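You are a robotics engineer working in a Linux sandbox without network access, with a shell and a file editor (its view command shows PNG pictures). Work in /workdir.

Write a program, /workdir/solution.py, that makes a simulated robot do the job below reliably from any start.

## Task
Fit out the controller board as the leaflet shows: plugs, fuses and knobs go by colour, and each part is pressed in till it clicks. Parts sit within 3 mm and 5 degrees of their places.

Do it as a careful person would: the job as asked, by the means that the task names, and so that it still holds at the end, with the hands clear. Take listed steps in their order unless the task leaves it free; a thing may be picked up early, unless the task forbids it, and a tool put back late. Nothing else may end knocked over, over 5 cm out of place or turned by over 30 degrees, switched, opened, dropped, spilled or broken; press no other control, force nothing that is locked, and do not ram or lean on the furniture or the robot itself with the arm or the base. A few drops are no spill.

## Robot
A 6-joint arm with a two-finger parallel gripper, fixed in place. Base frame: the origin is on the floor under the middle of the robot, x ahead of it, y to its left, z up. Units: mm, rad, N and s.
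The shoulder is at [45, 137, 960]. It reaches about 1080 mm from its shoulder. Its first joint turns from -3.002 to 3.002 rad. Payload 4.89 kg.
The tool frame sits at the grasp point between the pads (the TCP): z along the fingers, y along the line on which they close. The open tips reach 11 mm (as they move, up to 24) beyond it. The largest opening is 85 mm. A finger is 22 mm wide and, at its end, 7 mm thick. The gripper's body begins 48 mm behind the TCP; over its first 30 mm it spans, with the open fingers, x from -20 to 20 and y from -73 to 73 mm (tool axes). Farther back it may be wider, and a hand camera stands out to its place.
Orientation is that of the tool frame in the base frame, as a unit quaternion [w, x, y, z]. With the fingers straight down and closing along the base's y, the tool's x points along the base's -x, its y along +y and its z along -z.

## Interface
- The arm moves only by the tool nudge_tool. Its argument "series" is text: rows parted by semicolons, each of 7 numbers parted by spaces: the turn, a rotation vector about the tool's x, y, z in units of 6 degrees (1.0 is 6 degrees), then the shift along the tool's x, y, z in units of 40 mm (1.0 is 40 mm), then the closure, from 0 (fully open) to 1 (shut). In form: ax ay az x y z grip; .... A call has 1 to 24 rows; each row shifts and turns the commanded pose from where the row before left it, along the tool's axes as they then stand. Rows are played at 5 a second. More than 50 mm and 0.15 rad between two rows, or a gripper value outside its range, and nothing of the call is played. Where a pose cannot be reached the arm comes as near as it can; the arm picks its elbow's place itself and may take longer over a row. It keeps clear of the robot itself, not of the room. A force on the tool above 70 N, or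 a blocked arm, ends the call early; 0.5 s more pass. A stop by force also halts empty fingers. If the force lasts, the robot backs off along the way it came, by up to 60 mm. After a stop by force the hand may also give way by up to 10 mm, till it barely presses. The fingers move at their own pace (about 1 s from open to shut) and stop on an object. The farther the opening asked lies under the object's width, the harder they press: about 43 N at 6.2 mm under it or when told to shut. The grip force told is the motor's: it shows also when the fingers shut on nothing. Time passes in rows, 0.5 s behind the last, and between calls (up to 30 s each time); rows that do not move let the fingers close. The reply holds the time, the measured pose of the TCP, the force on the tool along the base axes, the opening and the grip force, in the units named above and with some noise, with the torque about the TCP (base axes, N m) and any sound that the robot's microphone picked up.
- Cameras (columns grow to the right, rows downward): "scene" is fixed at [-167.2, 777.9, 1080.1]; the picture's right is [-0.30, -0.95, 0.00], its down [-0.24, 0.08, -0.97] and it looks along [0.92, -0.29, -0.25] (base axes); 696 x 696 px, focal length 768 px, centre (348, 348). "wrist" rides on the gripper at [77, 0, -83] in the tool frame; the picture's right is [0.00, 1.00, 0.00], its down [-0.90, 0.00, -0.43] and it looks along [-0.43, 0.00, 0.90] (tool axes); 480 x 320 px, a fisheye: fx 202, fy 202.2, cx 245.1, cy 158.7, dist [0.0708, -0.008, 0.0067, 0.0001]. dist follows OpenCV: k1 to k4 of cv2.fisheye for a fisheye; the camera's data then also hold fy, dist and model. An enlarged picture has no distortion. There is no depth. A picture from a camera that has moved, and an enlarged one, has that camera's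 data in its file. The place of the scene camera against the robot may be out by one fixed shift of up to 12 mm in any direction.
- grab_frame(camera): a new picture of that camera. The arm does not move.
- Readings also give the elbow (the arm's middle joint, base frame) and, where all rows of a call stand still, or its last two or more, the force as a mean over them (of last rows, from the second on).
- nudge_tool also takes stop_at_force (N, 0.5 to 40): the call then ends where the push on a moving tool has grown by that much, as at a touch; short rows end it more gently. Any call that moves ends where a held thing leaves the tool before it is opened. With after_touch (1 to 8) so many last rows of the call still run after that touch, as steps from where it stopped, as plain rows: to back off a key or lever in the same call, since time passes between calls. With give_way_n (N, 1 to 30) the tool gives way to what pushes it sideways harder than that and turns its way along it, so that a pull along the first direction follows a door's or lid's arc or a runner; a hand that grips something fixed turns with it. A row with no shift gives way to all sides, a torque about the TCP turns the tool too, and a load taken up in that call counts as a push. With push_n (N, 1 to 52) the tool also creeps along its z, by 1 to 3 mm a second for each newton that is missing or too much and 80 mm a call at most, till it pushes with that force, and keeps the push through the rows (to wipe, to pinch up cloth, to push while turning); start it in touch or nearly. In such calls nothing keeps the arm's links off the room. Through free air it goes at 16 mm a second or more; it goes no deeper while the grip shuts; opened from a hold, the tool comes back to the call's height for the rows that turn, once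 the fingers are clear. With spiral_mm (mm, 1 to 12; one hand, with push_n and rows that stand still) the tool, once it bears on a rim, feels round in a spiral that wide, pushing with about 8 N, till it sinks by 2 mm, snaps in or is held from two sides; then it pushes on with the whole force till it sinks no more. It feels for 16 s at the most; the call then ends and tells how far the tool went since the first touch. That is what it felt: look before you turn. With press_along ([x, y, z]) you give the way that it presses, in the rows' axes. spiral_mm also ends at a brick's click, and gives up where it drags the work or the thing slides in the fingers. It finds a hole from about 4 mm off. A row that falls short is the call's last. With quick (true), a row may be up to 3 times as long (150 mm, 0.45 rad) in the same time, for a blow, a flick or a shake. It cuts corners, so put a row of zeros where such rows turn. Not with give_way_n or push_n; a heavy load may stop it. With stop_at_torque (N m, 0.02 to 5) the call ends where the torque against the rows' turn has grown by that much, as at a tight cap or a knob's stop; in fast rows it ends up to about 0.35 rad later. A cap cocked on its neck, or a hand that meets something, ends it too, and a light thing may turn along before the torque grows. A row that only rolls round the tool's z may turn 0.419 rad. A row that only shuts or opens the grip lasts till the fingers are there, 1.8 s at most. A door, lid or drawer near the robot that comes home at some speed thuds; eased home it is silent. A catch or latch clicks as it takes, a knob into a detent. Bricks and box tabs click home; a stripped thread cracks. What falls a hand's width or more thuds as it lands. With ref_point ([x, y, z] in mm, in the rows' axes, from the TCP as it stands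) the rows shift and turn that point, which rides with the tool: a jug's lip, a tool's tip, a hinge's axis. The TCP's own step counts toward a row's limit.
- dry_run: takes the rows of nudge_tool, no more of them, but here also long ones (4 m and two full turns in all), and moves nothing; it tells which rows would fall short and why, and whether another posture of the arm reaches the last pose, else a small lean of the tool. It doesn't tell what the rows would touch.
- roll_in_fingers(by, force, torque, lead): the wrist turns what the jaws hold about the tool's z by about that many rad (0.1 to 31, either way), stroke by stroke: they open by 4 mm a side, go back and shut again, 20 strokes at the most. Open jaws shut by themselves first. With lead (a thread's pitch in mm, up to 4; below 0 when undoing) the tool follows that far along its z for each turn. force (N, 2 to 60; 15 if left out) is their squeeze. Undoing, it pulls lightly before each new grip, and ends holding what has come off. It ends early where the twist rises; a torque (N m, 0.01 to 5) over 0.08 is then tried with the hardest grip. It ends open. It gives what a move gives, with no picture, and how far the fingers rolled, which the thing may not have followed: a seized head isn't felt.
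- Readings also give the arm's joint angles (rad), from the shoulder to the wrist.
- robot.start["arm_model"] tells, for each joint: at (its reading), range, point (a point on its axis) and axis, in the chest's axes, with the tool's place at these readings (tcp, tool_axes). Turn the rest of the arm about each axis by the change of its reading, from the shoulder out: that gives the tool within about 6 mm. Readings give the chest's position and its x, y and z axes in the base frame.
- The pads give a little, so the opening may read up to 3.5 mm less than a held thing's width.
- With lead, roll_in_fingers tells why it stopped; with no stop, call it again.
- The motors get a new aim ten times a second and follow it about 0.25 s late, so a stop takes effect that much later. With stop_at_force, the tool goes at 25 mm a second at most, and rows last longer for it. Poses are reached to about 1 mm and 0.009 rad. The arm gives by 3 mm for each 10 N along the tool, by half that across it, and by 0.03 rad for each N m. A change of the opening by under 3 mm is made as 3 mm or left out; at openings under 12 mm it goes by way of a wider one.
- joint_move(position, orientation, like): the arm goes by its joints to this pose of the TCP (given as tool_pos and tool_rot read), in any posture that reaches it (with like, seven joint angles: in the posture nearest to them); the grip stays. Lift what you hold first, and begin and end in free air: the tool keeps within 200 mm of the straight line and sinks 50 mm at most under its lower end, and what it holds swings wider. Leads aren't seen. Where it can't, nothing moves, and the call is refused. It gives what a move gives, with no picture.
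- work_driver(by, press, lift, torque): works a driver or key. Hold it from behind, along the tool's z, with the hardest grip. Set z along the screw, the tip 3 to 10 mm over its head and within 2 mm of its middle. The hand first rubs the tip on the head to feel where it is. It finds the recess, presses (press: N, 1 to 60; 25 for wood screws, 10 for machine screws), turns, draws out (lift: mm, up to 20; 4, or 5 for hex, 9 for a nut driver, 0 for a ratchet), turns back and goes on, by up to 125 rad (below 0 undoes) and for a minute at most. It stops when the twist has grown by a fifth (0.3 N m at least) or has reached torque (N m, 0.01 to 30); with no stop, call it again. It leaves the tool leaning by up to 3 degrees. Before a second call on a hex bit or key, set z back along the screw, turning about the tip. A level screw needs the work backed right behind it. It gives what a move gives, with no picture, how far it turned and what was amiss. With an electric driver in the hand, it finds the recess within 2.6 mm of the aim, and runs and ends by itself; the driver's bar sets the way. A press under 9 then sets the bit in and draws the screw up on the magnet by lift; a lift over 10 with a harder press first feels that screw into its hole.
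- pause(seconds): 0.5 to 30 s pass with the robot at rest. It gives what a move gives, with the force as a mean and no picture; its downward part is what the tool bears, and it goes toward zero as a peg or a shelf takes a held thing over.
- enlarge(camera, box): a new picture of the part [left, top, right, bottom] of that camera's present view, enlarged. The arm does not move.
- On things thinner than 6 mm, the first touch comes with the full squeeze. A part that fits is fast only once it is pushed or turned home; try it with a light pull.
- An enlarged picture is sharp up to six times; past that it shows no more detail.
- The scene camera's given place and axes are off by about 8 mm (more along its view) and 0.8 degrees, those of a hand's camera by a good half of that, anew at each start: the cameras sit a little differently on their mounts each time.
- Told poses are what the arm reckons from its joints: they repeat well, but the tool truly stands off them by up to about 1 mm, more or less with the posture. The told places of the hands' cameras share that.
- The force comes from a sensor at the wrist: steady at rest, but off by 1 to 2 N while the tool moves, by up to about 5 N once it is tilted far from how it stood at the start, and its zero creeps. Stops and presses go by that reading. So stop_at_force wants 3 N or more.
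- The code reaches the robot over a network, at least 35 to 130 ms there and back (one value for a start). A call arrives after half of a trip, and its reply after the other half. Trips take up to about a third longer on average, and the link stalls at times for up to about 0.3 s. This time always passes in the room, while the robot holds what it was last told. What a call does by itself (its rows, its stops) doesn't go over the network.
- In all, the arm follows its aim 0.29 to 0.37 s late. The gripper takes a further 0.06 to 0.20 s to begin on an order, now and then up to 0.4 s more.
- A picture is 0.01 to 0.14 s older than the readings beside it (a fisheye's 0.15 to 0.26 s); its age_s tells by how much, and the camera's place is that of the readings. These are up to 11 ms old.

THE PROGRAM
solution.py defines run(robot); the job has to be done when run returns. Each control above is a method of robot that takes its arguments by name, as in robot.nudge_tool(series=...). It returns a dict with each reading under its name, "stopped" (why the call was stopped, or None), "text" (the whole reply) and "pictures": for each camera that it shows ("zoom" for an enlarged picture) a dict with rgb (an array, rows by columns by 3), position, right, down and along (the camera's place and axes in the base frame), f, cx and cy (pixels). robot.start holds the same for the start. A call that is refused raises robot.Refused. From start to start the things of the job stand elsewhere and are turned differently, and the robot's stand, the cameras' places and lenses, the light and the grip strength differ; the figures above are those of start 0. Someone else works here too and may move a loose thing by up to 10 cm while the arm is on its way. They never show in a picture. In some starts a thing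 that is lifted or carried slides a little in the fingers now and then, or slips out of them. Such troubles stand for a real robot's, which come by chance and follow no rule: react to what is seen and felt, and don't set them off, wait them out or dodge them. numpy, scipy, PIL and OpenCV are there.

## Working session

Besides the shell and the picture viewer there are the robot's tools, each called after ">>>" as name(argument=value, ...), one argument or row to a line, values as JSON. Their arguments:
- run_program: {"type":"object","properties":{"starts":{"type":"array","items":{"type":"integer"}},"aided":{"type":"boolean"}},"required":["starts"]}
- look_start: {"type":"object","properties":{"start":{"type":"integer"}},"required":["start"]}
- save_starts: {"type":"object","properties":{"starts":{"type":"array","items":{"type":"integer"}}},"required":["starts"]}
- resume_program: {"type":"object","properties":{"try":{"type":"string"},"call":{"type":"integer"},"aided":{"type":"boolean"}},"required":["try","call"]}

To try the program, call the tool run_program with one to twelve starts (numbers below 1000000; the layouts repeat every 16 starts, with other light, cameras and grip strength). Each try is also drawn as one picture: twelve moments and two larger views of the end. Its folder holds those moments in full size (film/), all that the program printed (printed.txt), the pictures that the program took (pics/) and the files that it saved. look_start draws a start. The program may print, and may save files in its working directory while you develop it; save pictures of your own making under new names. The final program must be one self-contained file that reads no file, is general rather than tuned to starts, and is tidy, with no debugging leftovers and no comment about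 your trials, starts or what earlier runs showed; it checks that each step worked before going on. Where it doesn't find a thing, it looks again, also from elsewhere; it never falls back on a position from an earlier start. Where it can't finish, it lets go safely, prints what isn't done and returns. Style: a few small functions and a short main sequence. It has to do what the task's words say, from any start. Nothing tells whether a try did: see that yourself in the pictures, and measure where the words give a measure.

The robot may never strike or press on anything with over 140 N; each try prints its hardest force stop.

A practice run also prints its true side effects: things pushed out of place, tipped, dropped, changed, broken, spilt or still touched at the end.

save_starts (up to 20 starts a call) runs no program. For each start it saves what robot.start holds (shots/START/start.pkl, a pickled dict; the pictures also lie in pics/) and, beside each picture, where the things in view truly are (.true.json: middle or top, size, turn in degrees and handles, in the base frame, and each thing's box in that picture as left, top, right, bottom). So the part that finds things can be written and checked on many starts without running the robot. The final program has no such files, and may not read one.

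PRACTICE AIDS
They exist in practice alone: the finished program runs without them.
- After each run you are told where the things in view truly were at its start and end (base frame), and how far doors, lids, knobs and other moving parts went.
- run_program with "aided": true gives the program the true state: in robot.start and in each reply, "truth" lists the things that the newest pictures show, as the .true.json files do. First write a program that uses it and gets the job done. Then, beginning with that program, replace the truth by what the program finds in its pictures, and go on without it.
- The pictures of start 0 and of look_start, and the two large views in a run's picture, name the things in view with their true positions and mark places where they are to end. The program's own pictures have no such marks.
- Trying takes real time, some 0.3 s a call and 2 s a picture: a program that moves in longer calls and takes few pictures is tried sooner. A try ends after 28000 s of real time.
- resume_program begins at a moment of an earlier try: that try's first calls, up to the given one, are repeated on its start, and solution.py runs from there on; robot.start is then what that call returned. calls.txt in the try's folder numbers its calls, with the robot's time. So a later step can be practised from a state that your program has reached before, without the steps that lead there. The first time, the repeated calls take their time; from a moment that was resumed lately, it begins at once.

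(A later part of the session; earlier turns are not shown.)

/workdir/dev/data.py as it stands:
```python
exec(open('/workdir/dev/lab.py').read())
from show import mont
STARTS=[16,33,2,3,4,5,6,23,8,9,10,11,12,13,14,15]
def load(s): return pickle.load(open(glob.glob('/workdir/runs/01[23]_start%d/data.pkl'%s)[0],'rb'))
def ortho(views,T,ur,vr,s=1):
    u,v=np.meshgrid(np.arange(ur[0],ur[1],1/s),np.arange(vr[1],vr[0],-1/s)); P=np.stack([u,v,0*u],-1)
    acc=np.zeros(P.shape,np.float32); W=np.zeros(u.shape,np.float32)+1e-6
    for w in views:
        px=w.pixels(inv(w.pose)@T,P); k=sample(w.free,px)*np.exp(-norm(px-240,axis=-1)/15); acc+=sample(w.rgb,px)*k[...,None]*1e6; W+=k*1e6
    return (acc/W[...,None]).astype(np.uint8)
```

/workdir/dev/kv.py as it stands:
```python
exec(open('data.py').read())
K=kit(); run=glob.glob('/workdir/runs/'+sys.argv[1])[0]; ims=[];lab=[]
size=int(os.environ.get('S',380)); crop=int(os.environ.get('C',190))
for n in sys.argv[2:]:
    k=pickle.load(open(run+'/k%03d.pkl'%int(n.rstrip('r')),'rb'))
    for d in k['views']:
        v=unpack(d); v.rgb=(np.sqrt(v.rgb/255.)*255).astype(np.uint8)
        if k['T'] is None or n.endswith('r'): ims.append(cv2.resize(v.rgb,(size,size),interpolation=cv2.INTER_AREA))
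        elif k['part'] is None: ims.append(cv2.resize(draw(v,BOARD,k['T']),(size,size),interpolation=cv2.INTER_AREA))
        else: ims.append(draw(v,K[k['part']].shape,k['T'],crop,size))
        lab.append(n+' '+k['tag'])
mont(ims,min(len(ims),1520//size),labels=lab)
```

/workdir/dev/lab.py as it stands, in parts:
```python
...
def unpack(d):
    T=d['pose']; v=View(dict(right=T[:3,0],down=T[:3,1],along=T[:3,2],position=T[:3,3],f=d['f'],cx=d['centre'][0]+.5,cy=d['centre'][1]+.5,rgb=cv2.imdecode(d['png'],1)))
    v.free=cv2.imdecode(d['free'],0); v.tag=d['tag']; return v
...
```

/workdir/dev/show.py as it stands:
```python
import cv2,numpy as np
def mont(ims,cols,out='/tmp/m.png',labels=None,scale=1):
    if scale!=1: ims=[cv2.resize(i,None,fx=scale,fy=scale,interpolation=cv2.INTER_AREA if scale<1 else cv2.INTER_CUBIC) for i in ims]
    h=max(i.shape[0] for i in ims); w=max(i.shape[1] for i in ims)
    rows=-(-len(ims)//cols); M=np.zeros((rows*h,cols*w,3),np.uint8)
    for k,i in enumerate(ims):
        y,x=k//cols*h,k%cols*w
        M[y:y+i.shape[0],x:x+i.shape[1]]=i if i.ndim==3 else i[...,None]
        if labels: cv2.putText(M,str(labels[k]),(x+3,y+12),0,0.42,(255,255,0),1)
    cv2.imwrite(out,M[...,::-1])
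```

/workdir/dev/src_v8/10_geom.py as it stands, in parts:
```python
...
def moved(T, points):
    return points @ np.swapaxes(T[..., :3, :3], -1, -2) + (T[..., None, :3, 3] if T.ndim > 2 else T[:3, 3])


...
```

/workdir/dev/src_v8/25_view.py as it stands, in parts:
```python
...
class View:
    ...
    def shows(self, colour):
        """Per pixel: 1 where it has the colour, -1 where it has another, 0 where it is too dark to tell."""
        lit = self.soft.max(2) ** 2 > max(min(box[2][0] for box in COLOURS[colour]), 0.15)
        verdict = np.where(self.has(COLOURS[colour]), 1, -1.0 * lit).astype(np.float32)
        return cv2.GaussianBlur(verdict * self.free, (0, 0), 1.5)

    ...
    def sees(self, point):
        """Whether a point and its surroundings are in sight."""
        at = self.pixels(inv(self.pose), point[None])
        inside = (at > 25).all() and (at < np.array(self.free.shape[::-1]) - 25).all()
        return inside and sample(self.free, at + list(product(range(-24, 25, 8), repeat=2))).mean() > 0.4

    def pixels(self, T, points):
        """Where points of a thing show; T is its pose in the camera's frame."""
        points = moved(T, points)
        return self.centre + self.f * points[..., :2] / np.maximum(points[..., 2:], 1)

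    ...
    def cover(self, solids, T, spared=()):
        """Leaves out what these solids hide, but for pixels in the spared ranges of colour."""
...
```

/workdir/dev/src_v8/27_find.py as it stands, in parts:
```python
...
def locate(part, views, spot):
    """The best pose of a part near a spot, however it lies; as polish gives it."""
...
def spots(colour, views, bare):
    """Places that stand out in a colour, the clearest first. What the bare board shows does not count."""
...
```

```bash
cd /workdir/runs; grep -E "found white relay|inspect white relay|move white relay|TROUBLE|before|gripped|keep .* (survey|inspect$)|shove" 025_start232/log.txt | awk '$1>100' | cut -c1-150 | awk '$1<230 || $1>700' | head -110
```

```text
 136.9       keep 2 inspect
 144.8 before 0.87 [-0.17  0.   -0.17]
 144.8       keep 3 before
 150.2 gripped 16.4 [ 0.47  0.07  0.52 -0.01 -0.   -0.  ]
 177.0       keep 4 inspect
 184.7 before 0.66 [-0.11  0.02  0.18]
 184.7       keep 5 before
 189.9 gripped 16.4 [ 0.06 -0.28 -0.26  0.01  0.   -0.  ]
 716.3 inspect white relay [-72. 200.  10.] 432 0.26 [-7.11  0.51 13.32  0.02  0.02  0.01]
 716.3       keep 45 inspect
 730.6       keep 46 survey
 730.6 found white relay [-1. 72. 35.] 144
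 745.2 inspect white relay [-1. 72. 35.] 16 0.25 [-6.38  4.64 38.11 -3.08  0.29 -0.29]
 745.2       keep 47 inspect
 762.6       keep 48 survey
 762.6 found white relay [ 44. -50.  41.] 340
 778.4 inspect white relay [ 44. -50.  41.] 116 0.21 [-10.75 -18.69   7.68  -1.17  -1.38  -1.5 ]
 778.4       keep 49 inspect
 799.2       keep 50 survey
 799.2 found white relay [ 98. -61.  41.] 187
 818.1 inspect white relay [ 98. -61.  41.] 0 0.25 [-10.43  -4.93  30.58  -2.85  -0.48  -0.07]
 818.1       keep 51 inspect
 836.6       keep 52 survey
 836.6 found white relay [97. 63. 37.] 193
 853.3 inspect white relay [97. 63. 37.] 24 0.37 [  1.04 -14.51   0.7    0.56   0.16   3.08]
 853.3       keep 53 inspect
 872.7       keep 54 survey
 872.7 found white relay [ 85. -45.  47.] 155
 889.3 inspect white relay [ 85. -45.  47.] 163 0.29 [24.42  0.64 15.55  1.15 -1.54 -1.08]
 889.3       keep 55 inspect
 910.7       keep 56 survey
 910.7 found white relay [97. 21. 44.] 142
 929.9 inspect white relay [97. 21. 44.] 76 0.25 [ 4.88 -0.47 32.04 -3.12  0.25  0.16]
 929.9       keep 57 inspect
 951.5       keep 58 survey
 951.5 found white relay [13. 74. 33.] 82
 968.9 inspect white relay [13. 74. 33.] 32 0.21 [-9.97  9.2   8.94  0.01  0.15 -0.29]
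 968.9       keep 59 inspect
 989.4       keep 60 survey
 989.4 found white relay [-94. 191.  14.] 248
1013.9 inspect white relay [-94. 191.  14.] 269 0.16 [ 2.95 -4.44  8.72 -0.12 -0.34  0.25]
1013.9       keep 61 inspect
1028.6       keep 62 survey
1028.6 found white relay [-94. 167.  16.] 203
1044.5 inspect white relay [-94. 167.  16.] 215 0.14 [  1.38 -12.03  13.6   -1.15   1.34   1.25]
1044.5       keep 63 inspect
1060.8       keep 64 survey
1060.8 found white relay [45. 72. 37.] 181
1078.5 inspect white relay [45. 72. 37.] 18 0.26 [-1.16 -7.67 14.   -2.8   0.39  1.17]
1078.5       keep 65 inspect
1096.9       keep 66 survey
1096.9 found white relay [ 15. -57.  41.] 157
1115.1 inspect white relay [ 15. -57.  41.] 52 0.26 [12.07  0.97 13.43 -0.21 -1.31  0.01]
1115.1       keep 67 inspect
1134.8       keep 68 survey
1134.8 found white relay [105. -33.  33.] 119
1152.4 inspect white relay [105. -33.  33.] -22 0.27 [ 2.45 -7.18 21.09 -1.19 -1.16 -1.14]
1152.4       keep 69 inspect
1174.7       keep 70 survey
1174.7 found white relay [ 73. -57.  41.] 99
1188.3 inspect white relay [ 73. -57.  41.] 38 0.18 [ 9.38 19.    9.93  1.24 -0.27 -0.47]
1188.3       keep 71 inspect
1209.5       keep 72 survey
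1209.5 found white relay [ 53. -61.  36.] 116
1227.5 inspect white relay [ 53. -61.  36.] 173 0.27 [17.29 -1.03 20.69 -0.05 -1.01 -0.12]
1227.5       keep 73 inspect
1248.9       keep 74 survey
1248.9 found white relay [24. 76. 50.] 81
1263.2 inspect white relay [24. 76. 50.] -1 0.14 [-1.06  7.3  28.95  3.03 -0.25 -0.09]
1263.2       keep 75 inspect
1281.8       keep 76 survey
1281.8 found white relay [-99.   4.  48.] 146
1296.9 inspect white relay [-99.   4.  48.] 180 0.34 [-2.18 -0.37 31.06 -2.13  2.2   0.14]
1296.9       keep 77 inspect
1317.8       keep 78 survey
1317.8 found white relay [ 18. 113.  16.] 72
1337.1 inspect white relay [ 18. 113.  16.] 228 0.16 [ 0.36  0.78  8.44 -1.96  2.4   0.05]
1337.1       keep 79 inspect
1353.7       keep 80 survey
1353.7 found white relay [-52.  39.  35.] 44
1369.8 inspect white relay [-52.  39.  35.] 81 0.29 [ 1.52 15.93  4.93  1.57 -0.1  -0.38]
1369.8       keep 81 inspect
1391.5       keep 82 survey
1391.5 found white relay [-206.  234.   16.] 142
1407.4 inspect white relay [-206.  234.   16.] -218 0.14 [-23.     1.15  -1.44  -1.28   0.45  -1.99]
1407.4       keep 83 inspect
1421.0       keep 84 survey
1421.0 found white relay [-135.  249.   20.] 207
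1438.6 inspect white relay [-135.  249.   20.] -144 0.29 [-10.16 -12.76   6.24   0.21   2.1   -0.24]
1438.6       keep 85 inspect
1453.0       keep 86 survey
1453.0 found white relay [-100.   70.   29.] 88
1467.9 inspect white relay [-100.   70.   29.] 42 0.28 [-3.3   1.87 20.98 -1.18  0.59  1.72]
1467.9       keep 87 inspect
1490.6       keep 88 survey
1490.6 found white relay [-245.  208.   19.] 152
1512.1       keep 89 inspect
1521.8 before 0.77 [0.25 0.1  0.34]
1521.8       keep 90 before
1527.9 gripped 42.0 [-0.85 -0.25 -0.21  0.    0.   -0.  ]
1555.6       keep 91 inspect
1565.5 before 0.82 [-0.07  0.21  0.07]
1565.5       keep 92 before
1571.6 gripped 42.0 [ 0.35 -0.66  0.53  0.    0.   -0.  ]
1614.9       keep 96 inspect
1625.8 before 0.76 [ 0.14 -0.07  0.09]
1625.8       keep 97 before
1631.6 gripped 42.0 [ 0.1   0.06 -0.2  -0.    0.    0.  ]
1667.5       keep 101 inspect
1679.7 before 0.8 [ 0.09 -0.25 -0.1 ]
```

```bash
cd /workdir/runs; grep -E "found|leaflet" 025_start232/log.txt | awk '$1<200' | cut -c1-250; grep -E "found white relay|inspect white relay|move white relay|TROUBLE|before|gripped|shove" 025_start232/log.txt | awk '$1>2000' | cut -c1-150 | tail -40; cd ../dev; export OMP_NUM_THREADS=1 OPENBLAS_NUM_THREADS=1; python3 - <<'E'
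exec(open('data.py').read())
k=pickle.load(open('/workdir/runs/025_start232/k001.pkl','rb'))
F=k['frame']
for p in ([454,590,767],[403,707,761],[379,680,762]): print(moved(inv(F),np.array(p,float)))
E
```

```text
  94.9 leaflet [(0.44, 95), (0.56, 100), (0.5, 105), (0.68, 110), (0.68, 119), (0.73, 120), (0.48, 125), (0.47, 129), (0.47, 136)]
  94.9 found purple card [ 111. -113.   11.] 1670
  94.9 found white relay [-216.  -11.   18.] 1232
  94.9 found purple card [ 187. -110.   10.] 1211
  94.9 found white relay [-335.   36.   12.] 1010
  94.9 found grey plug [-148.   84.   13.] 826
  94.9 found orange plug [-250.  117.    7.] 801
  94.9 found red knob [273. -73.  16.] 745
  94.9 found green plug [-262.  199.    7.] 656
  94.9 found copper transformer [325. -21.  19.] 569
  94.9 found blue plug [-192.   62.   18.] 558
  94.9 found blue fuse [-189. -111.    5.] 546
  94.9 found yellow fuse [-316.  -56.    9.] 541
  94.9 found blue knob [220. -55.  13.] 491
  94.9 found white knob [165. -55.  15.] 487
  94.9 found red fuse [-220.  -62.   17.] 406
  94.9 found white relay [-95. 158.  27.] 216
2264.5 found white relay [-122.  201.   13.] 224
2288.8 inspect white relay [-122.  201.   13.] 269 0.25 [ -4.9  -15.82   7.52  -1.69  -0.25  -0.16]
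2307.8 found white relay [-100.   70.   43.] 268
2324.5 inspect white relay [-100.   70.   43.] -47 0.22 [ 6.55 23.76 22.88  1.32  1.11 -0.94]
2346.6 found white relay [-151.  237.   13.] 221
2384.4 inspect white relay [-151.  237.   13.] -2 0.19 [-15.23 -19.51  12.62  -1.54   0.6   -0.3 ]
2396.1 found white relay [-89. 177.  12.] 182
2413.7 inspect white relay [-89. 177.  12.] 528 0.19 [-1.18 -0.12 12.9  -0.28  2.97  0.86]
2427.7 found white relay [-27.  67.  42.] 229
2445.0 inspect white relay [-27.  67.  42.] 7 0.35 [ 1.24 -4.69 23.57  0.2  -2.53  0.24]
2468.1 found white relay [ 89. -51.  57.] 202
2489.9 inspect white relay [ 89. -51.  57.] 234 0.45 [ 19.17 -18.59  13.78  -1.36  -0.14   0.3 ]
2489.9 move white relay (0.64, True, 22, array([-84.,   6.,  23.]), [20, 35], 0.6)
2503.4 before 0.67 [ 0.07  0.96 -0.54]
2503.4       keep 165 before
2509.0 gripped 0.0 [ 0.29 -0.09  0.46  0.   -0.    0.  ]
2509.0 TROUBLE white relay the grip missed
2523.1 inspect white relay [ 81. -52.  43.] -999 0 False
2544.1 found white relay [-43.  26.  37.] 72
2569.2 inspect white relay [-43.  26.  37.] 85 0.33 [13.11 -8.66 13.46 -0.97  0.03  2.69]
2591.0 found white relay [-61.  66.  41.] 122
2617.6 inspect white relay [-61.  66.  41.] -11 0.15 [ 9.39  1.15 35.12 -2.97  0.27  0.13]
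2645.7 found white relay [-78.   5.  49.] 63
2667.8 inspect white relay [-78.   5.  49.] 48 0.34 [-18.52  -5.95  14.55  -0.08   1.41  -0.04]
2687.2 found white relay [ 36. -52.  50.] 91
2705.7 inspect white relay [ 36. -52.  50.] 179 0.45 [-6.6   5.22  5.13  1.08 -0.01  0.06]
2705.7 move white relay (1.72, False, 29, array([249., -31.,  15.]), [2, 30], -0.5)
2720.7 before 0.18 [0.07 0.17 0.09]
2720.7       keep 180 before
2720.7 TROUBLE white relay the part has moved
2735.8 inspect white relay [ 30. -49.  42.] 37 0.39 [ 3.22 -7.65  4.13  0.19 -1.43 -2.52]
2759.4 found white relay [-7. 45. 45.] 98
2780.4 inspect white relay [-7. 45. 45.] -13 0.2 [  6.25 -14.19   2.05  -0.45  -0.17  -0.04]
2802.3 found white relay [-46.  25.  57.] 89
2824.8 inspect white relay [-46.  25.  57.] 113 0.35 [22.94  2.55  6.54  0.02 -0.62 -0.25]
2849.3 found white relay [-38. -40.  45.] 47
2872.3 inspect white relay [-38. -40.  45.] -28 0.25 [ 0.25 -3.95  3.08  0.06  0.01 -0.01]
2891.7 found white relay [ 41. 109.  20.] 46
2913.4 inspect white relay [ 41. 109.  20.] 155 0.27 [-7.55 -4.26 -4.06 -0.71  1.93 -2.05]
2930.9 found white relay [ 47. -35.  47.] 93
[-216.28  -10.98   16.94]
[-335.04   35.78   10.94]
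[-332.94   -0.29   11.94]
```

```bash
cd /workdir/dev; cat rp.py; cat data.py | head -30; export OMP_NUM_THREADS=1 OPENBLAS_NUM_THREADS=1; cat > /tmp/a.py <<'E'
exec(open('data.py').read())
K=kit(); part=K[7]
P=np.array([-333,0,12.])
ims=[]
for n in (1,50,54):
    k=pickle.load(open('/workdir/runs/025_start232/k%03d.pkl'%n,'rb'))
    views=[unpack(d) for d in k['views']]
    if n==1: bare=views
    for v in views: v.cover(LEAFLET.solids,k['leaflet'])
    sp=spots('white',views,bare)
    print(n,len(views),len(sp),sp[:25].round().tolist())
    vs=[v for v in views if v.sees(P)]
    print(' sees',len(vs), locate(part,views,P)[::2])
    for v in vs[:4]:
        c=v.pixels(inv(v.pose),P[None])[0].astype(int)
        im=cv2.getRectSubPix(v.rgb,(190,190),tuple(map(float,c))); ims.append(cv2.resize(im,(250,250)))
        sh=cv2.getRectSubPix(((v.shows('white')+1)*127).astype(np.uint8),(190,190),tuple(map(float,c))); ims.append(cv2.resize(cv2.cvtColor(sh,cv2.COLOR_GRAY2RGB),(250,250)))
mont(ims,6)
E
python3 /tmp/a.py
```

```text
exec(open('data.py').read())
class Fake:
    def __init__(s,n): s.start=pickle.load(open('/workdir/shots/%d/start.pkl'%(n%16),'rb'))
def state(run,n):
    d=glob.glob('/workdir/runs/'+run)[0]; k=pickle.load(open(d+'/k%03d.pkl'%n,'rb')); cell=Cell(Fake(int(d.split('start')[1])))
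    cell.hand.frame=k['frame']; cell.leaflet=k['leaflet']
    for p,T,dn in zip(cell.parts,k['poses'],k['done']): p.pose,p.done=T,dn
    return cell,(cell.parts[k['part']] if k['part'] is not None else None),k
def overlap(m):
    ax=abs(m.grip[:3,1]).argmax(); w,P,W=face(m.part.shape,ax); Q=moved(inv(m.grip),P); ins=np.minimum(11-abs(Q[:,0]),tip(w)-Q[:,2])
    return 'xyz'[ax],[int(W[ins>t].sum()) for t in (0,1,2,3)]
if __name__=='__main__':
  for run,n in (('017_start16',21),('017_start3',20),('017_start4',23),('017_start5',32)):
    cell,p,k=state(run,n); m=next_move(cell,p); a=m.start@m.grip
    print(run,p.name,round(m.cost,2),m.fits,a[:3,3],a[:3,2],a[:3,1],overlap(m),'low',moved(a,fingers(m.width).points)[:,2].min(),p.pose[2,:3],p.middle)
exec(open('/workdir/dev/lab.py').read())
from show import mont
STARTS=[16,33,2,3,4,5,6,23,8,9,10,11,12,13,14,15]
def load(s): return pickle.load(open(glob.glob('/workdir/runs/01[23]_start%d/data.pkl'%s)[0],'rb'))
def ortho(views,T,ur,vr,s=1):
    u,v=np.meshgrid(np.arange(ur[0],ur[1],1/s),np.arange(vr[1],vr[0],-1/s)); P=np.stack([u,v,0*u],-1)
    acc=np.zeros(P.shape,np.float32); W=np.zeros(u.shape,np.float32)+1e-6
    for w in views:
        px=w.pixels(inv(w.pose)@T,P); k=sample(w.free,px)*np.exp(-norm(px-240,axis=-1)/15); acc+=sample(w.rgb,px)*k[...,None]*1e6; W+=k*1e6
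    return (acc/W[...,None]).astype(np.uint8)
1 24 41 [[-216.0, -14.0, 26.0], [166.0, -54.0, 14.0], [-334.0, 38.0, 14.0], [-148.0, 84.0, 26.0], [-330.0, -2.0, 14.0], [334.0, 214.0, 26.0], [336.0, 162.0, 26.0], [110.0, -118.0, 26.0], [-98.0, 154.0, 26.0], [-358.0, 182.0, 14.0], [-284.0, 240.0, 14.0], [330.0, 76.0, 14.0], [334.0, 94.0, 26.0], [-94.0, 200.0, 26.0], [118.0, 102.0, 14.0], [278.0, 102.0, 14.0], [-420.0, -26.0, 26.0], [-14.0, 98.0, 26.0], [224.0, 98.0, 26.0], [44.0, 96.0, 26.0], [158.0, 96.0, 26.0], [-436.0, -8.0, 26.0], [-222.0, 182.0, 26.0], [-298.0, 160.0, 14.0], [-360.0, -36.0, 26.0]]
 sees 1 (-inf, 0)
50 8 34 [[166.0, -54.0, 14.0], [-12.0, 8.0, 50.0], [-50.0, 10.0, 38.0], [110.0, -116.0, 14.0], [280.0, 102.0, 14.0], [-112.0, 94.0, 26.0], [166.0, 104.0, 14.0], [-4.0, 102.0, 14.0], [186.0, -104.0, 14.0], [72.0, 56.0, 38.0], [80.0, 104.0, 14.0], [34.0, 104.0, 14.0], [-56.0, 102.0, 14.0], [216.0, 102.0, 14.0], [232.0, 16.0, 26.0], [-84.0, 60.0, 38.0], [-102.0, 6.0, 38.0], [58.0, -62.0, 50.0], [-182.0, -108.0, 14.0], [-8.0, 60.0, 28.0], [56.0, -4.0, 38.0], [-42.0, -32.0, 28.0], [-86.0, -38.0, 50.0], [42.0, 30.0, 28.0], [110.0, -66.0, 38.0]]
 sees 0 (-inf, 0)
54 7 22 [[166.0, -54.0, 14.0], [-12.0, 8.0, 50.0], [-50.0, 6.0, 38.0], [-108.0, 156.0, 14.0], [102.0, -120.0, 26.0], [72.0, 56.0, 38.0], [-100.0, 100.0, 26.0], [-42.0, 102.0, 14.0], [10.0, 102.0, 14.0], [-104.0, 58.0, 50.0], [34.0, -40.0, 50.0], [256.0, 102.0, 14.0], [168.0, 102.0, 14.0], [126.0, 102.0, 14.0], [100.0, 104.0, 14.0], [-108.0, -58.0, 38.0], [-108.0, 4.0, 28.0], [-108.0, 30.0, 28.0], [76.0, -46.0, 38.0], [-52.0, 66.0, 28.0], [-80.0, 58.0, 38.0], [234.0, 18.0, 14.0]]
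 sees 0 (-inf, 0)
```

View /tmp/m.png

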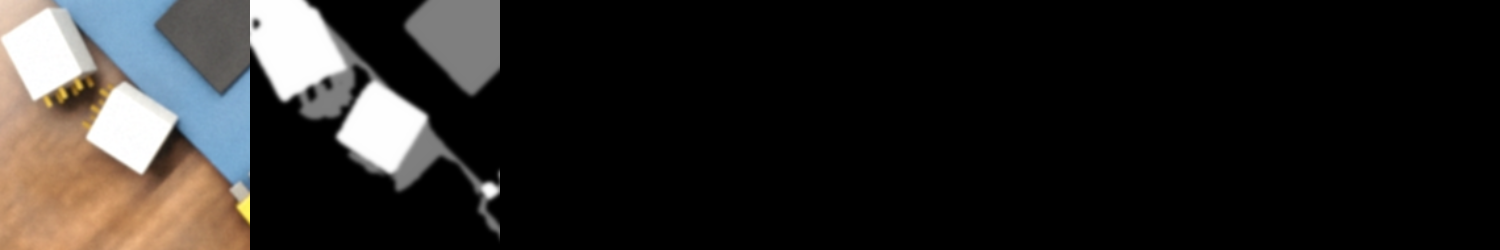

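```bash
cd /workdir/runs; grep -E "found copper|inspect copper|move copper|TROUBLE|before [0-9]|gripped|shove|in hand|touch|keep [0-9]+ (inspect$|before)" 025_start239/log.txt | awk '$1>480 && $1<1500' | cut -c1-150 | sed 's/copper transformer/T/; s/stopped in row.*left the tool.*/SLIP/' | head -120
```

```text
 481.2 gripped 30.0 [-0.68 -0.35  0.18  0.    0.01 -0.  ]
 484.7 TROUBLE T SLIP
 508.1 found T [132.  19.  22.] 705
 521.0 inspect T [132.  19.  22.] 704 0.71 [-0.08  0.41 -0.27 -0.   -0.03  1.58]
 521.0       keep 30 inspect
 521.0 move T (0.55, False, 24, array([136., -14.,  22.]), [31, 60], 0.9)
 533.4 before 0.98 [ 0.31 -0.03  0.07]
 533.4       keep 31 before
 538.9 gripped 28.8 [ 0.16 -0.11  0.07  0.01  0.    0.  ]
 538.9 TROUBLE T the grip missed
 560.8 inspect T [132.  19.  21.] 976 0.61 [ 0.   -0.12  0.3   0.02  0.   -0.  ]
 560.8       keep 33 inspect
 560.8 move T (0.54, False, 24, array([150.,  10.,  22.]), [46, 45], 0.7)
 573.6 before 0.93 [-0.17  0.14  0.34]
 573.6       keep 34 before
 577.5 TROUBLE T something is in the fingers' way
 626.0 inspect T [132.  19.  21.] 816 0.79 [ 0.39  0.05  0.34 -0.    0.02  3.13]
 626.0       keep 37 inspect
 626.0 move T (0.56, False, 24, array([136., -14.,  22.]), [32, 60], 0.9)
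 638.1 before 0.99 [ 0.36  0.09 -0.14]
 638.1       keep 38 before
 642.2 TROUBLE T something is in the fingers' way
 683.5 inspect T [132.  19.  22.] 936 0.73 [ 0.15  0.3  -0.5  -0.    0.01  1.58]
 683.5       keep 41 inspect
 683.5 move T (0.55, False, 24, array([136., -14.,  22.]), [31, 60], 0.9)
 693.9 before 0.99 [-0.33 -0.11 -0.64]
 693.9       keep 42 before
 697.7 TROUBLE T something is in the fingers' way
 740.6 inspect T [132.  20.  22.] 815 0.52 [-0.47  0.69  0.2   0.06  0.01 -0.02]
 740.6       keep 45 inspect
 740.6 move T (0.53, False, 24, array([150.,  10.,  22.]), [46, 45], 0.7)
 749.6 before 0.9 [-0.05  0.14  0.29]
 749.6       keep 46 before
 753.4 TROUBLE T something is in the fingers' way
 796.5 inspect T [132.  19.  22.] 533 0.65 [-0.3  -0.62  0.27 -0.03 -0.03 -1.56]
 796.5       keep 49 inspect
 796.5 move T (0.56, False, 24, array([136., -14.,  22.]), [31, 60], 0.9)
 803.0 before 0.96 [-0.01  0.49  0.51]
 803.0       keep 50 before
 808.7 gripped 28.8 [-0.27  0.14  0.99  0.    0.   -0.01]
 808.7 TROUBLE T the grip missed
 831.2 inspect T [132.  19.  21.] 821 0.75 [ 0.7   0.2   0.18  0.01  0.   -1.58]
 831.2       keep 52 inspect
 831.2 move T (0.55, False, 24, array([150.,  10.,  22.]), [46, 45], 0.7)
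 839.5 before 0.96 [ 0.06  0.21 -0.11]
 839.5       keep 53 before
 845.0 gripped 28.8 [ 0.58  0.17  0.13 -0.   -0.    0.01]
 845.0 TROUBLE T the grip missed
 868.5 inspect T [131.  19.  22.] 953 0.62 [-0.09 -0.49  0.01 -0.03 -0.01 -1.56]
 868.5       keep 55 inspect
 868.5 move T (0.55, False, 24, array([136., -14.,  22.]), [31, 60], 0.9)
 875.6 before 0.99 [-0.02  0.24 -0.25]
 875.6       keep 56 before
 881.0 gripped 28.8 [ 0.23 -0.29 -0.44  0.    0.   -0.  ]
 881.0 TROUBLE T the grip missed
 904.8 inspect T [131.  19.  22.] 821 0.63 [-0.4  -1.46  0.57 -0.    0.08  3.13]
 904.8       keep 58 inspect
 904.8 move T (0.58, False, 24, array([136., -14.,  22.]), [32, 60], 0.9)
 912.2 before 0.99 [0.03 0.59 0.18]
 912.2       keep 59 before
 916.0 TROUBLE T something is in the fingers' way
 954.8 inspect T [131.  19.  21.] 734 0.74 [ 0.18 -0.1  -0.15 -0.01 -0.02 -1.56]
 954.8       keep 62 inspect
 954.8 move T (0.57, False, 24, array([136., -14.,  22.]), [32, 60], 0.9)
 963.0 before 0.97 [0.25 0.39 0.12]
 963.0       keep 63 before
 968.7 gripped 28.8 [ 0.23 -0.19 -0.07 -0.   -0.    0.01]
 968.7 TROUBLE T the grip missed
 988.4 inspect T [131.  19.  21.] 727 0.64 [ 0.31 -0.41  0.17 -0.02 -0.02 -3.13]
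 988.4       keep 65 inspect
 988.4 move T (0.57, False, 24, array([136., -14.,  22.]), [31, 60], 0.9)
1000.5 before 0.98 [0.08 0.2  0.06]
1000.5       keep 66 before
1004.3 TROUBLE T something is in the fingers' way
1048.5 inspect T [131.  18.  22.] 883 0.59 [-0.26 -0.15  0.14 -0.01  0.01  3.12]
1048.5       keep 69 inspect
1048.5 move T (0.59, False, 24, array([136., -14.,  22.]), [32, 60], 0.9)
1061.5 before 0.97 [-0.05  0.48  0.03]
1061.5       keep 70 before
1065.5 TROUBLE T something is in the fingers' way
1112.2 inspect T [131.  18.  22.] 752 0.74 [-0.14 -0.27  0.08 -0.02 -0.01  0.01]
1112.2       keep 73 inspect
1112.2 move T (0.59, False, 24, array([136., -14.,  22.]), [32, 60], 0.9)
1124.2 before 0.97 [0.18 0.49 0.23]
1124.2       keep 74 before
1129.9 gripped 21.2 [-0.83 -0.52 -1.15  0.   -0.    0.  ]
1164.5 inspect T [150.  -6.  21.] 868 0.71 [ 2.95  0.05  3.29 -0.11 -0.13  1.56]
1164.5       keep 76 inspect
1164.5 move T (0.1, False, 30, array([150.,   2.,  22.]), [15, 15], 0.3)
1172.2 before 0.82 [ 0.24 -0.05 -0.05]
1172.2       keep 77 before
1177.9 gripped 30.0 [-0.    0.3   0.25  0.01  0.   -0.  ]
1182.0 TROUBLE T SLIP
1205.9 found T [213. -13.  21.] 601
1220.2       keep 79 inspect
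1232.3 before 0.95 [-0.09  0.01 -0.24]
1232.3       keep 80 before
1238.1 gripped 22.0 [ 0.21  0.09 -0.18  0.    0.   -0.  ]
1248.1 in hand [1.0] [-0.69  0.03  0.46 -0.1   0.02 -0.04]
1251.2 touch [-0.27 -0.33  8.75]
1284.1       keep 84 inspect
1295.3 before 0.83 [-0.34  0.18 -0.  ]
1295.3       keep 85 before
1300.8 gripped 22.0 [ 0.73  0.61  0.43  0.    0.01 -0.  ]
1311.2 in hand [0.95] [ 0.51 -0.82  0.44  0.03  0.03  0.1 ]
1314.8 touch [0.66 0.41 6.64]
1342.9       keep 89 inspect
1351.3 before 0.96 [-0.02 -0.04 -0.1 ]
1351.3       keep 90 before
1357.1 gripped 22.0 [-0.39  0.12 -0.03 -0.   -0.    0.  ]
1365.4 in hand [0.73] [ 0.53 -0.6   0.85 -0.15  0.06  0.03]
1368.8 touch [-0.13 -0.1   7.61]
1401.9       keep 94 inspect
1412.9 before 0.91 [0.05 0.06 0.07]
1412.9       keep 95 before
1419.1 gripped 42.0 [ 0.34  0.12  0.12 -0.   -0.   -0.  ]
1423.3 TROUBLE purple card SLIP
1449.8       keep 97 inspect
1479.6       keep 100 inspect
1490.5 before 0.91 [0.23 0.05 0.12]
```

```bash
cd /workdir/dev; export OMP_NUM_THREADS=1 OPENBLAS_NUM_THREADS=1; S=380 C=150 python3 kv.py 025_start239 30 31 33 34 58 59
```

```text
(no output)
```

View /tmp/m.png

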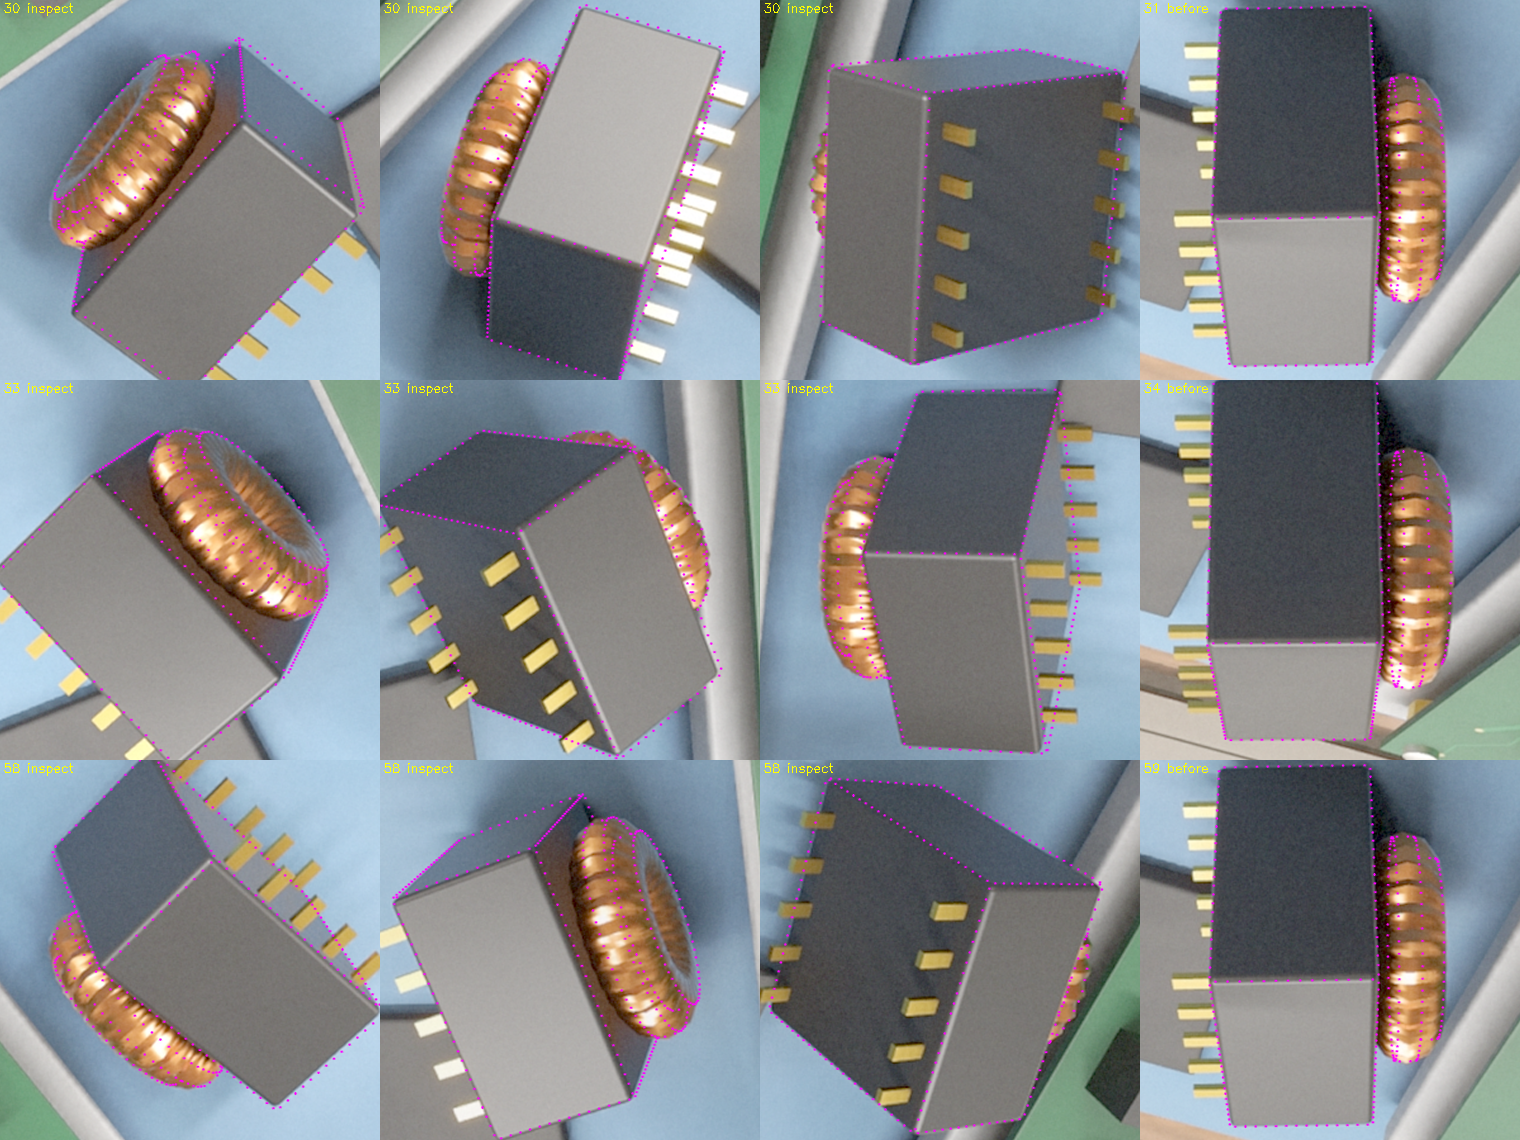

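```bash
cd /workdir/runs; grep -E "found copper|inspect copper|move copper|TROUBLE|before [0-9]|gripped|shove|in hand|touch|felt|height|raised at|keep [0-9]+ (inspect$)" 025_start239/log.txt | awk '$1>2050' | cut -c1-150 | sed 's/copper transformer/T/; s/stopped in row.*left the tool.*/SLIP/' | tail -62
```

```text
2229.6 touch [-0.25 -0.    0.27]
2246.9 in hand [0.49, 0.95] [-0.37  3.35  2.94  2.18  0.33 -0.18]
2249.5 in hand [0.93] [ 0.07  0.14 -0.04 -0.04 -0.01  0.11]
2253.4 touch [-0.12  0.01  4.56]
2259.7 felt [0.66 0.64 3.26]
2272.5 in hand [0.56, 0.92] [ 1.24  0.55  1.13  0.21 -0.95  0.42]
2277.0 touch [-0.97  0.19  5.01]
2283.0 felt [-1.11 -0.38  5.01]
2284.9    raised at travel < hover < insert < handle < advance
2284.9 TROUBLE T there is no way there
2315.2 inspect T [   2. -137.   14.] 1005 0.74 [-0.09 -2.77  1.77 -0.02  0.01  1.57]
2315.2       keep 166 inspect
2315.2 move T (0.25, True, 30, array([27.,  6., 23.]), [41, 40], 0.6)
2331.0 before 1.0 [-0.05  0.42  0.18]
2336.7 gripped 30.0 [ 0.21  0.07 -0.31  0.01 -0.    0.  ]
2341.3 in hand [0.9] [ 0.12  0.23 -1.4  -0.    0.05  0.  ]
2345.0 touch [0.47 0.11 5.7 ]
2351.4 felt [-0.24  0.39  5.3 ]
2353.3    raised at travel < hover < insert < handle < advance
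2353.3 TROUBLE T there is no way there
2360.4    raised at travel < hover < set_down < recover < fit
2360.4 TROUBLE aside
2379.5 found T [  18. -125.   15.] 882
2395.2 inspect T [  18. -125.   15.] 950 0.68 [ 0.04 -0.46  0.11 -0.04 -0.   -0.01]
2395.2       keep 173 inspect
2395.2 move T (0.37, False, 24, array([150., -48.,  22.]), [15, 15], -0.3)
2408.7 before 0.96 [-0.22  0.17 -0.33]
2410.5    raised at take < handle < advance < fit < run
2410.5 TROUBLE T something is in the fingers' way
2450.5 inspect T [  18. -125.   15.] 864 0.71 [-0.01  0.51  1.03  0.03  0.    0.  ]
2450.5       keep 177 inspect
2450.5 move T (0.14, False, 30, array([150., -48.,  22.]), [30, 30], 0.5)
2459.5 before 0.77 [-0.14 -0.06 -0.01]
2465.0 gripped 30.0 [ 0.03 -0.5   0.15 -0.   -0.   -0.  ]
2495.1 inspect T [150. -63.  21.] 631 0.63 [-0.77  0.38 -0.09 -0.   -0.   -1.58]
2495.1       keep 180 inspect
2495.1 move T (1.37, True, 30, array([27.,  6., 23.]), [60, 30], -0.5)
2503.0 before 0.78 [0.65 0.53 0.07]
2508.9 gripped 30.0 [-0.22 -0.74 -0.19 -0.01 -0.   -0.  ]
2518.3 in hand [0.83] [-0.43 -0.53  0.75  0.02  0.06  0.02]
2521.9 touch [0.31 0.42 5.98]
2528.0 felt [ 0.31 -0.    3.08]
2535.2 in hand [0.77] [ 0.1  -0.01 -0.34  0.08 -0.03 -0.06]
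2538.6 touch [-0.64  0.28  5.7 ]
2544.9 felt [ 0.14 -0.64  4.1 ]
2552.4 in hand [0.76, 0.87] [-0.62  1.13 -0.19 -0.85 -0.08 -0.01]
2556.9 touch [0.34 1.44 4.59]
2563.0 felt [-0.09  0.31  5.19]
2570.2 in hand [0.76, 0.79] [-0.05  0.07 -0.04  0.01 -0.02  0.02]
2574.9 touch [-0.03 -0.1   3.79]
2581.1 felt [-0.03 -0.1   3.79]
2588.3    raised at insert < handle < advance < fit < run
2588.3 TROUBLE T the part does not go in
2614.1 inspect T [246. -32.  23.] 781 0.81 [ 0.37 -0.47  0.05  0.01 -0.01  0.  ]
2614.1       keep 191 inspect
2614.1 move T (0.26, True, 30, array([27.,  6., 23.]), [40, 40], 0.6)
2630.2 before 1.0 [-0.24 -0.33  0.11]
2635.6 gripped 30.0 [ 0.06 -0.94  0.15 -0.    0.    0.  ]
2646.8 in hand [0.89] [-0.73 -0.42 -0.48  0.01  0.   -0.15]
2651.2 touch [ 0.36 -0.23  1.73]
2668.1       keep 195 height
2668.1 height T 0.84 [ 0.18 -0.21  0.21] 
```

```bash
cd /workdir/runs; grep -E "inspect [a-z]|move |TROUBLE|gripped|in hand|touch|felt|height [a-z]|keep [0-9]+ (hand)" 025_start237/log.txt | awk '$1<760' | cut -c1-150 | sed 's/copper transformer/T/; s/stopped in row.*left the tool.*/SLIP/' | awk '$1<260 || $1>480'
```

```text
 139.8 inspect green plug [-330.   80.    9.] -369 0.11 [ 4.53 -4.51  0.57 -0.83  1.16  1.21]
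 172.2 inspect green plug [-332.  166.    6.] 950 0.68 [ 0.01  0.33  0.26 -0.04 -0.02  0.  ]
 172.2 move green plug (0.08, False, 16, array([142., -27.,  14.]), [2, 0], -0.0)
 189.0 gripped 16.0 [ 0.12  0.13  0.33 -0.    0.   -0.01]
 218.7 inspect green plug [142. -37.  13.] 960 0.65 [-0.21 -0.45  0.28 -0.02 -0.01 -0.01]
 218.7 move green plug (0.37, True, 16, array([-80.,  55.,  24.]), [49, 40], 0.6)
 235.1 gripped 16.4 [ 0.76  0.33  0.78 -0.   -0.    0.  ]
 243.9 in hand [0.51] [ 0.08 -0.17  0.13  0.01  0.   -0.01]
 243.9       keep 8 hand
 247.4 touch [-0.24  0.11  7.82]
 252.4 in hand [0.82, 0.82] [-0.05 -0.42  0.37 -0.04  0.    0.01]
 252.4       keep 10 hand
 256.5 touch [-0.51 -0.07  6.17]
 501.1 inspect blue plug [-155.   47.   18.] 1100 0.72 [-0.19  0.02  0.01  0.01  0.01  0.04]
 501.1 move blue plug (0.98, True, 24, array([16., 55., 24.]), [41, 60], 0.9)
 519.2 gripped 24.0 [ 0.19  0.18  0.66  0.   -0.01  0.  ]
 526.1 in hand [0.66] [-0.15 -0.13 -0.21 -0.    0.03 -0.07]
 526.1       keep 33 hand
 529.6 touch [0.14 0.09 6.29]
 546.9 height blue plug 0.77 [-0.32 -0.43  0.28] 
 566.3 inspect grey plug [-153.   99.   12.] 1381 0.76 [-0.32  0.98 -0.19  0.02 -0.   -0.06]
 566.3 move grey plug (0.39, True, 31, array([70., 55., 24.]), [50, 40], 0.6)
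 583.8 gripped 31.6 [ 0.4  -0.44  0.36 -0.   -0.    0.  ]
 591.6 in hand [1.0] [ 0.09  0.43  0.73  0.1  -0.   -0.05]
 591.6       keep 38 hand
 594.5 touch [-0.13 -0.42  8.57]
 611.2 height grey plug 0.78 [-0.15 -0.47  0.42] 
 624.2 inspect T [320. -16.  19.] 434 0.8 [ 0.15 -0.1  -0.23  0.01 -0.02  0.02]
 624.2 move T (0.07, True, 30, array([27.,  6., 23.]), [10, 5], -0.1)
 638.2 gripped 30.0 [ 0.12  0.19 -0.16 -0.   -0.    0.01]
 644.1 in hand [0.64] [ 0.04  0.72 -0.08  0.04  0.02  0.  ]
 644.1       keep 43 hand
 647.8 touch [ 0.35 -0.17  5.74]
 654.0 felt [0.28 0.33 2.84]
 660.2 in hand [0.84] [-0.05 -0.59  0.38 -0.02  0.29  0.04]
 660.2       keep 45 hand
 663.8 touch [-0.22 -0.32  5.97]
 669.9 felt [0.56 0.32 5.97]
 676.1 in hand [0.61, 0.86] [-0.64 -0.92 -0.3  -2.22 -0.05 -0.1 ]
 676.1       keep 47 hand
 680.5 touch [0.31 0.8  4.91]
 686.6 felt [0.03 1.08 2.31]
 693.1 in hand [0.83, 0.9] [-0.86  0.24 -0.5   0.01  0.31 -0.  ]
 693.1       keep 49 hand
 697.3 touch [-0.27  0.45  5.78]
 703.3 felt [-0.55  0.17  5.28]
 709.8 TROUBLE T the part does not go in
 734.6 inspect T [   7. -138.   18.] 721 0.7 [ 0.14  1.06 -1.95  0.   -0.01 -0.  ]
 734.6 move T (0.1, True, 30, array([27.,  6., 23.]), [4, 5], -0.1)
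 748.4 gripped 30.0 [-0.13 -0.06  0.16  0.   -0.    0.  ]
 752.5 in hand [0.96] [-0.11  0.3  -0.05  0.   -0.12  0.  ]
 752.5       keep 54 hand
 757.0 touch [0.36 0.1  1.04]
```

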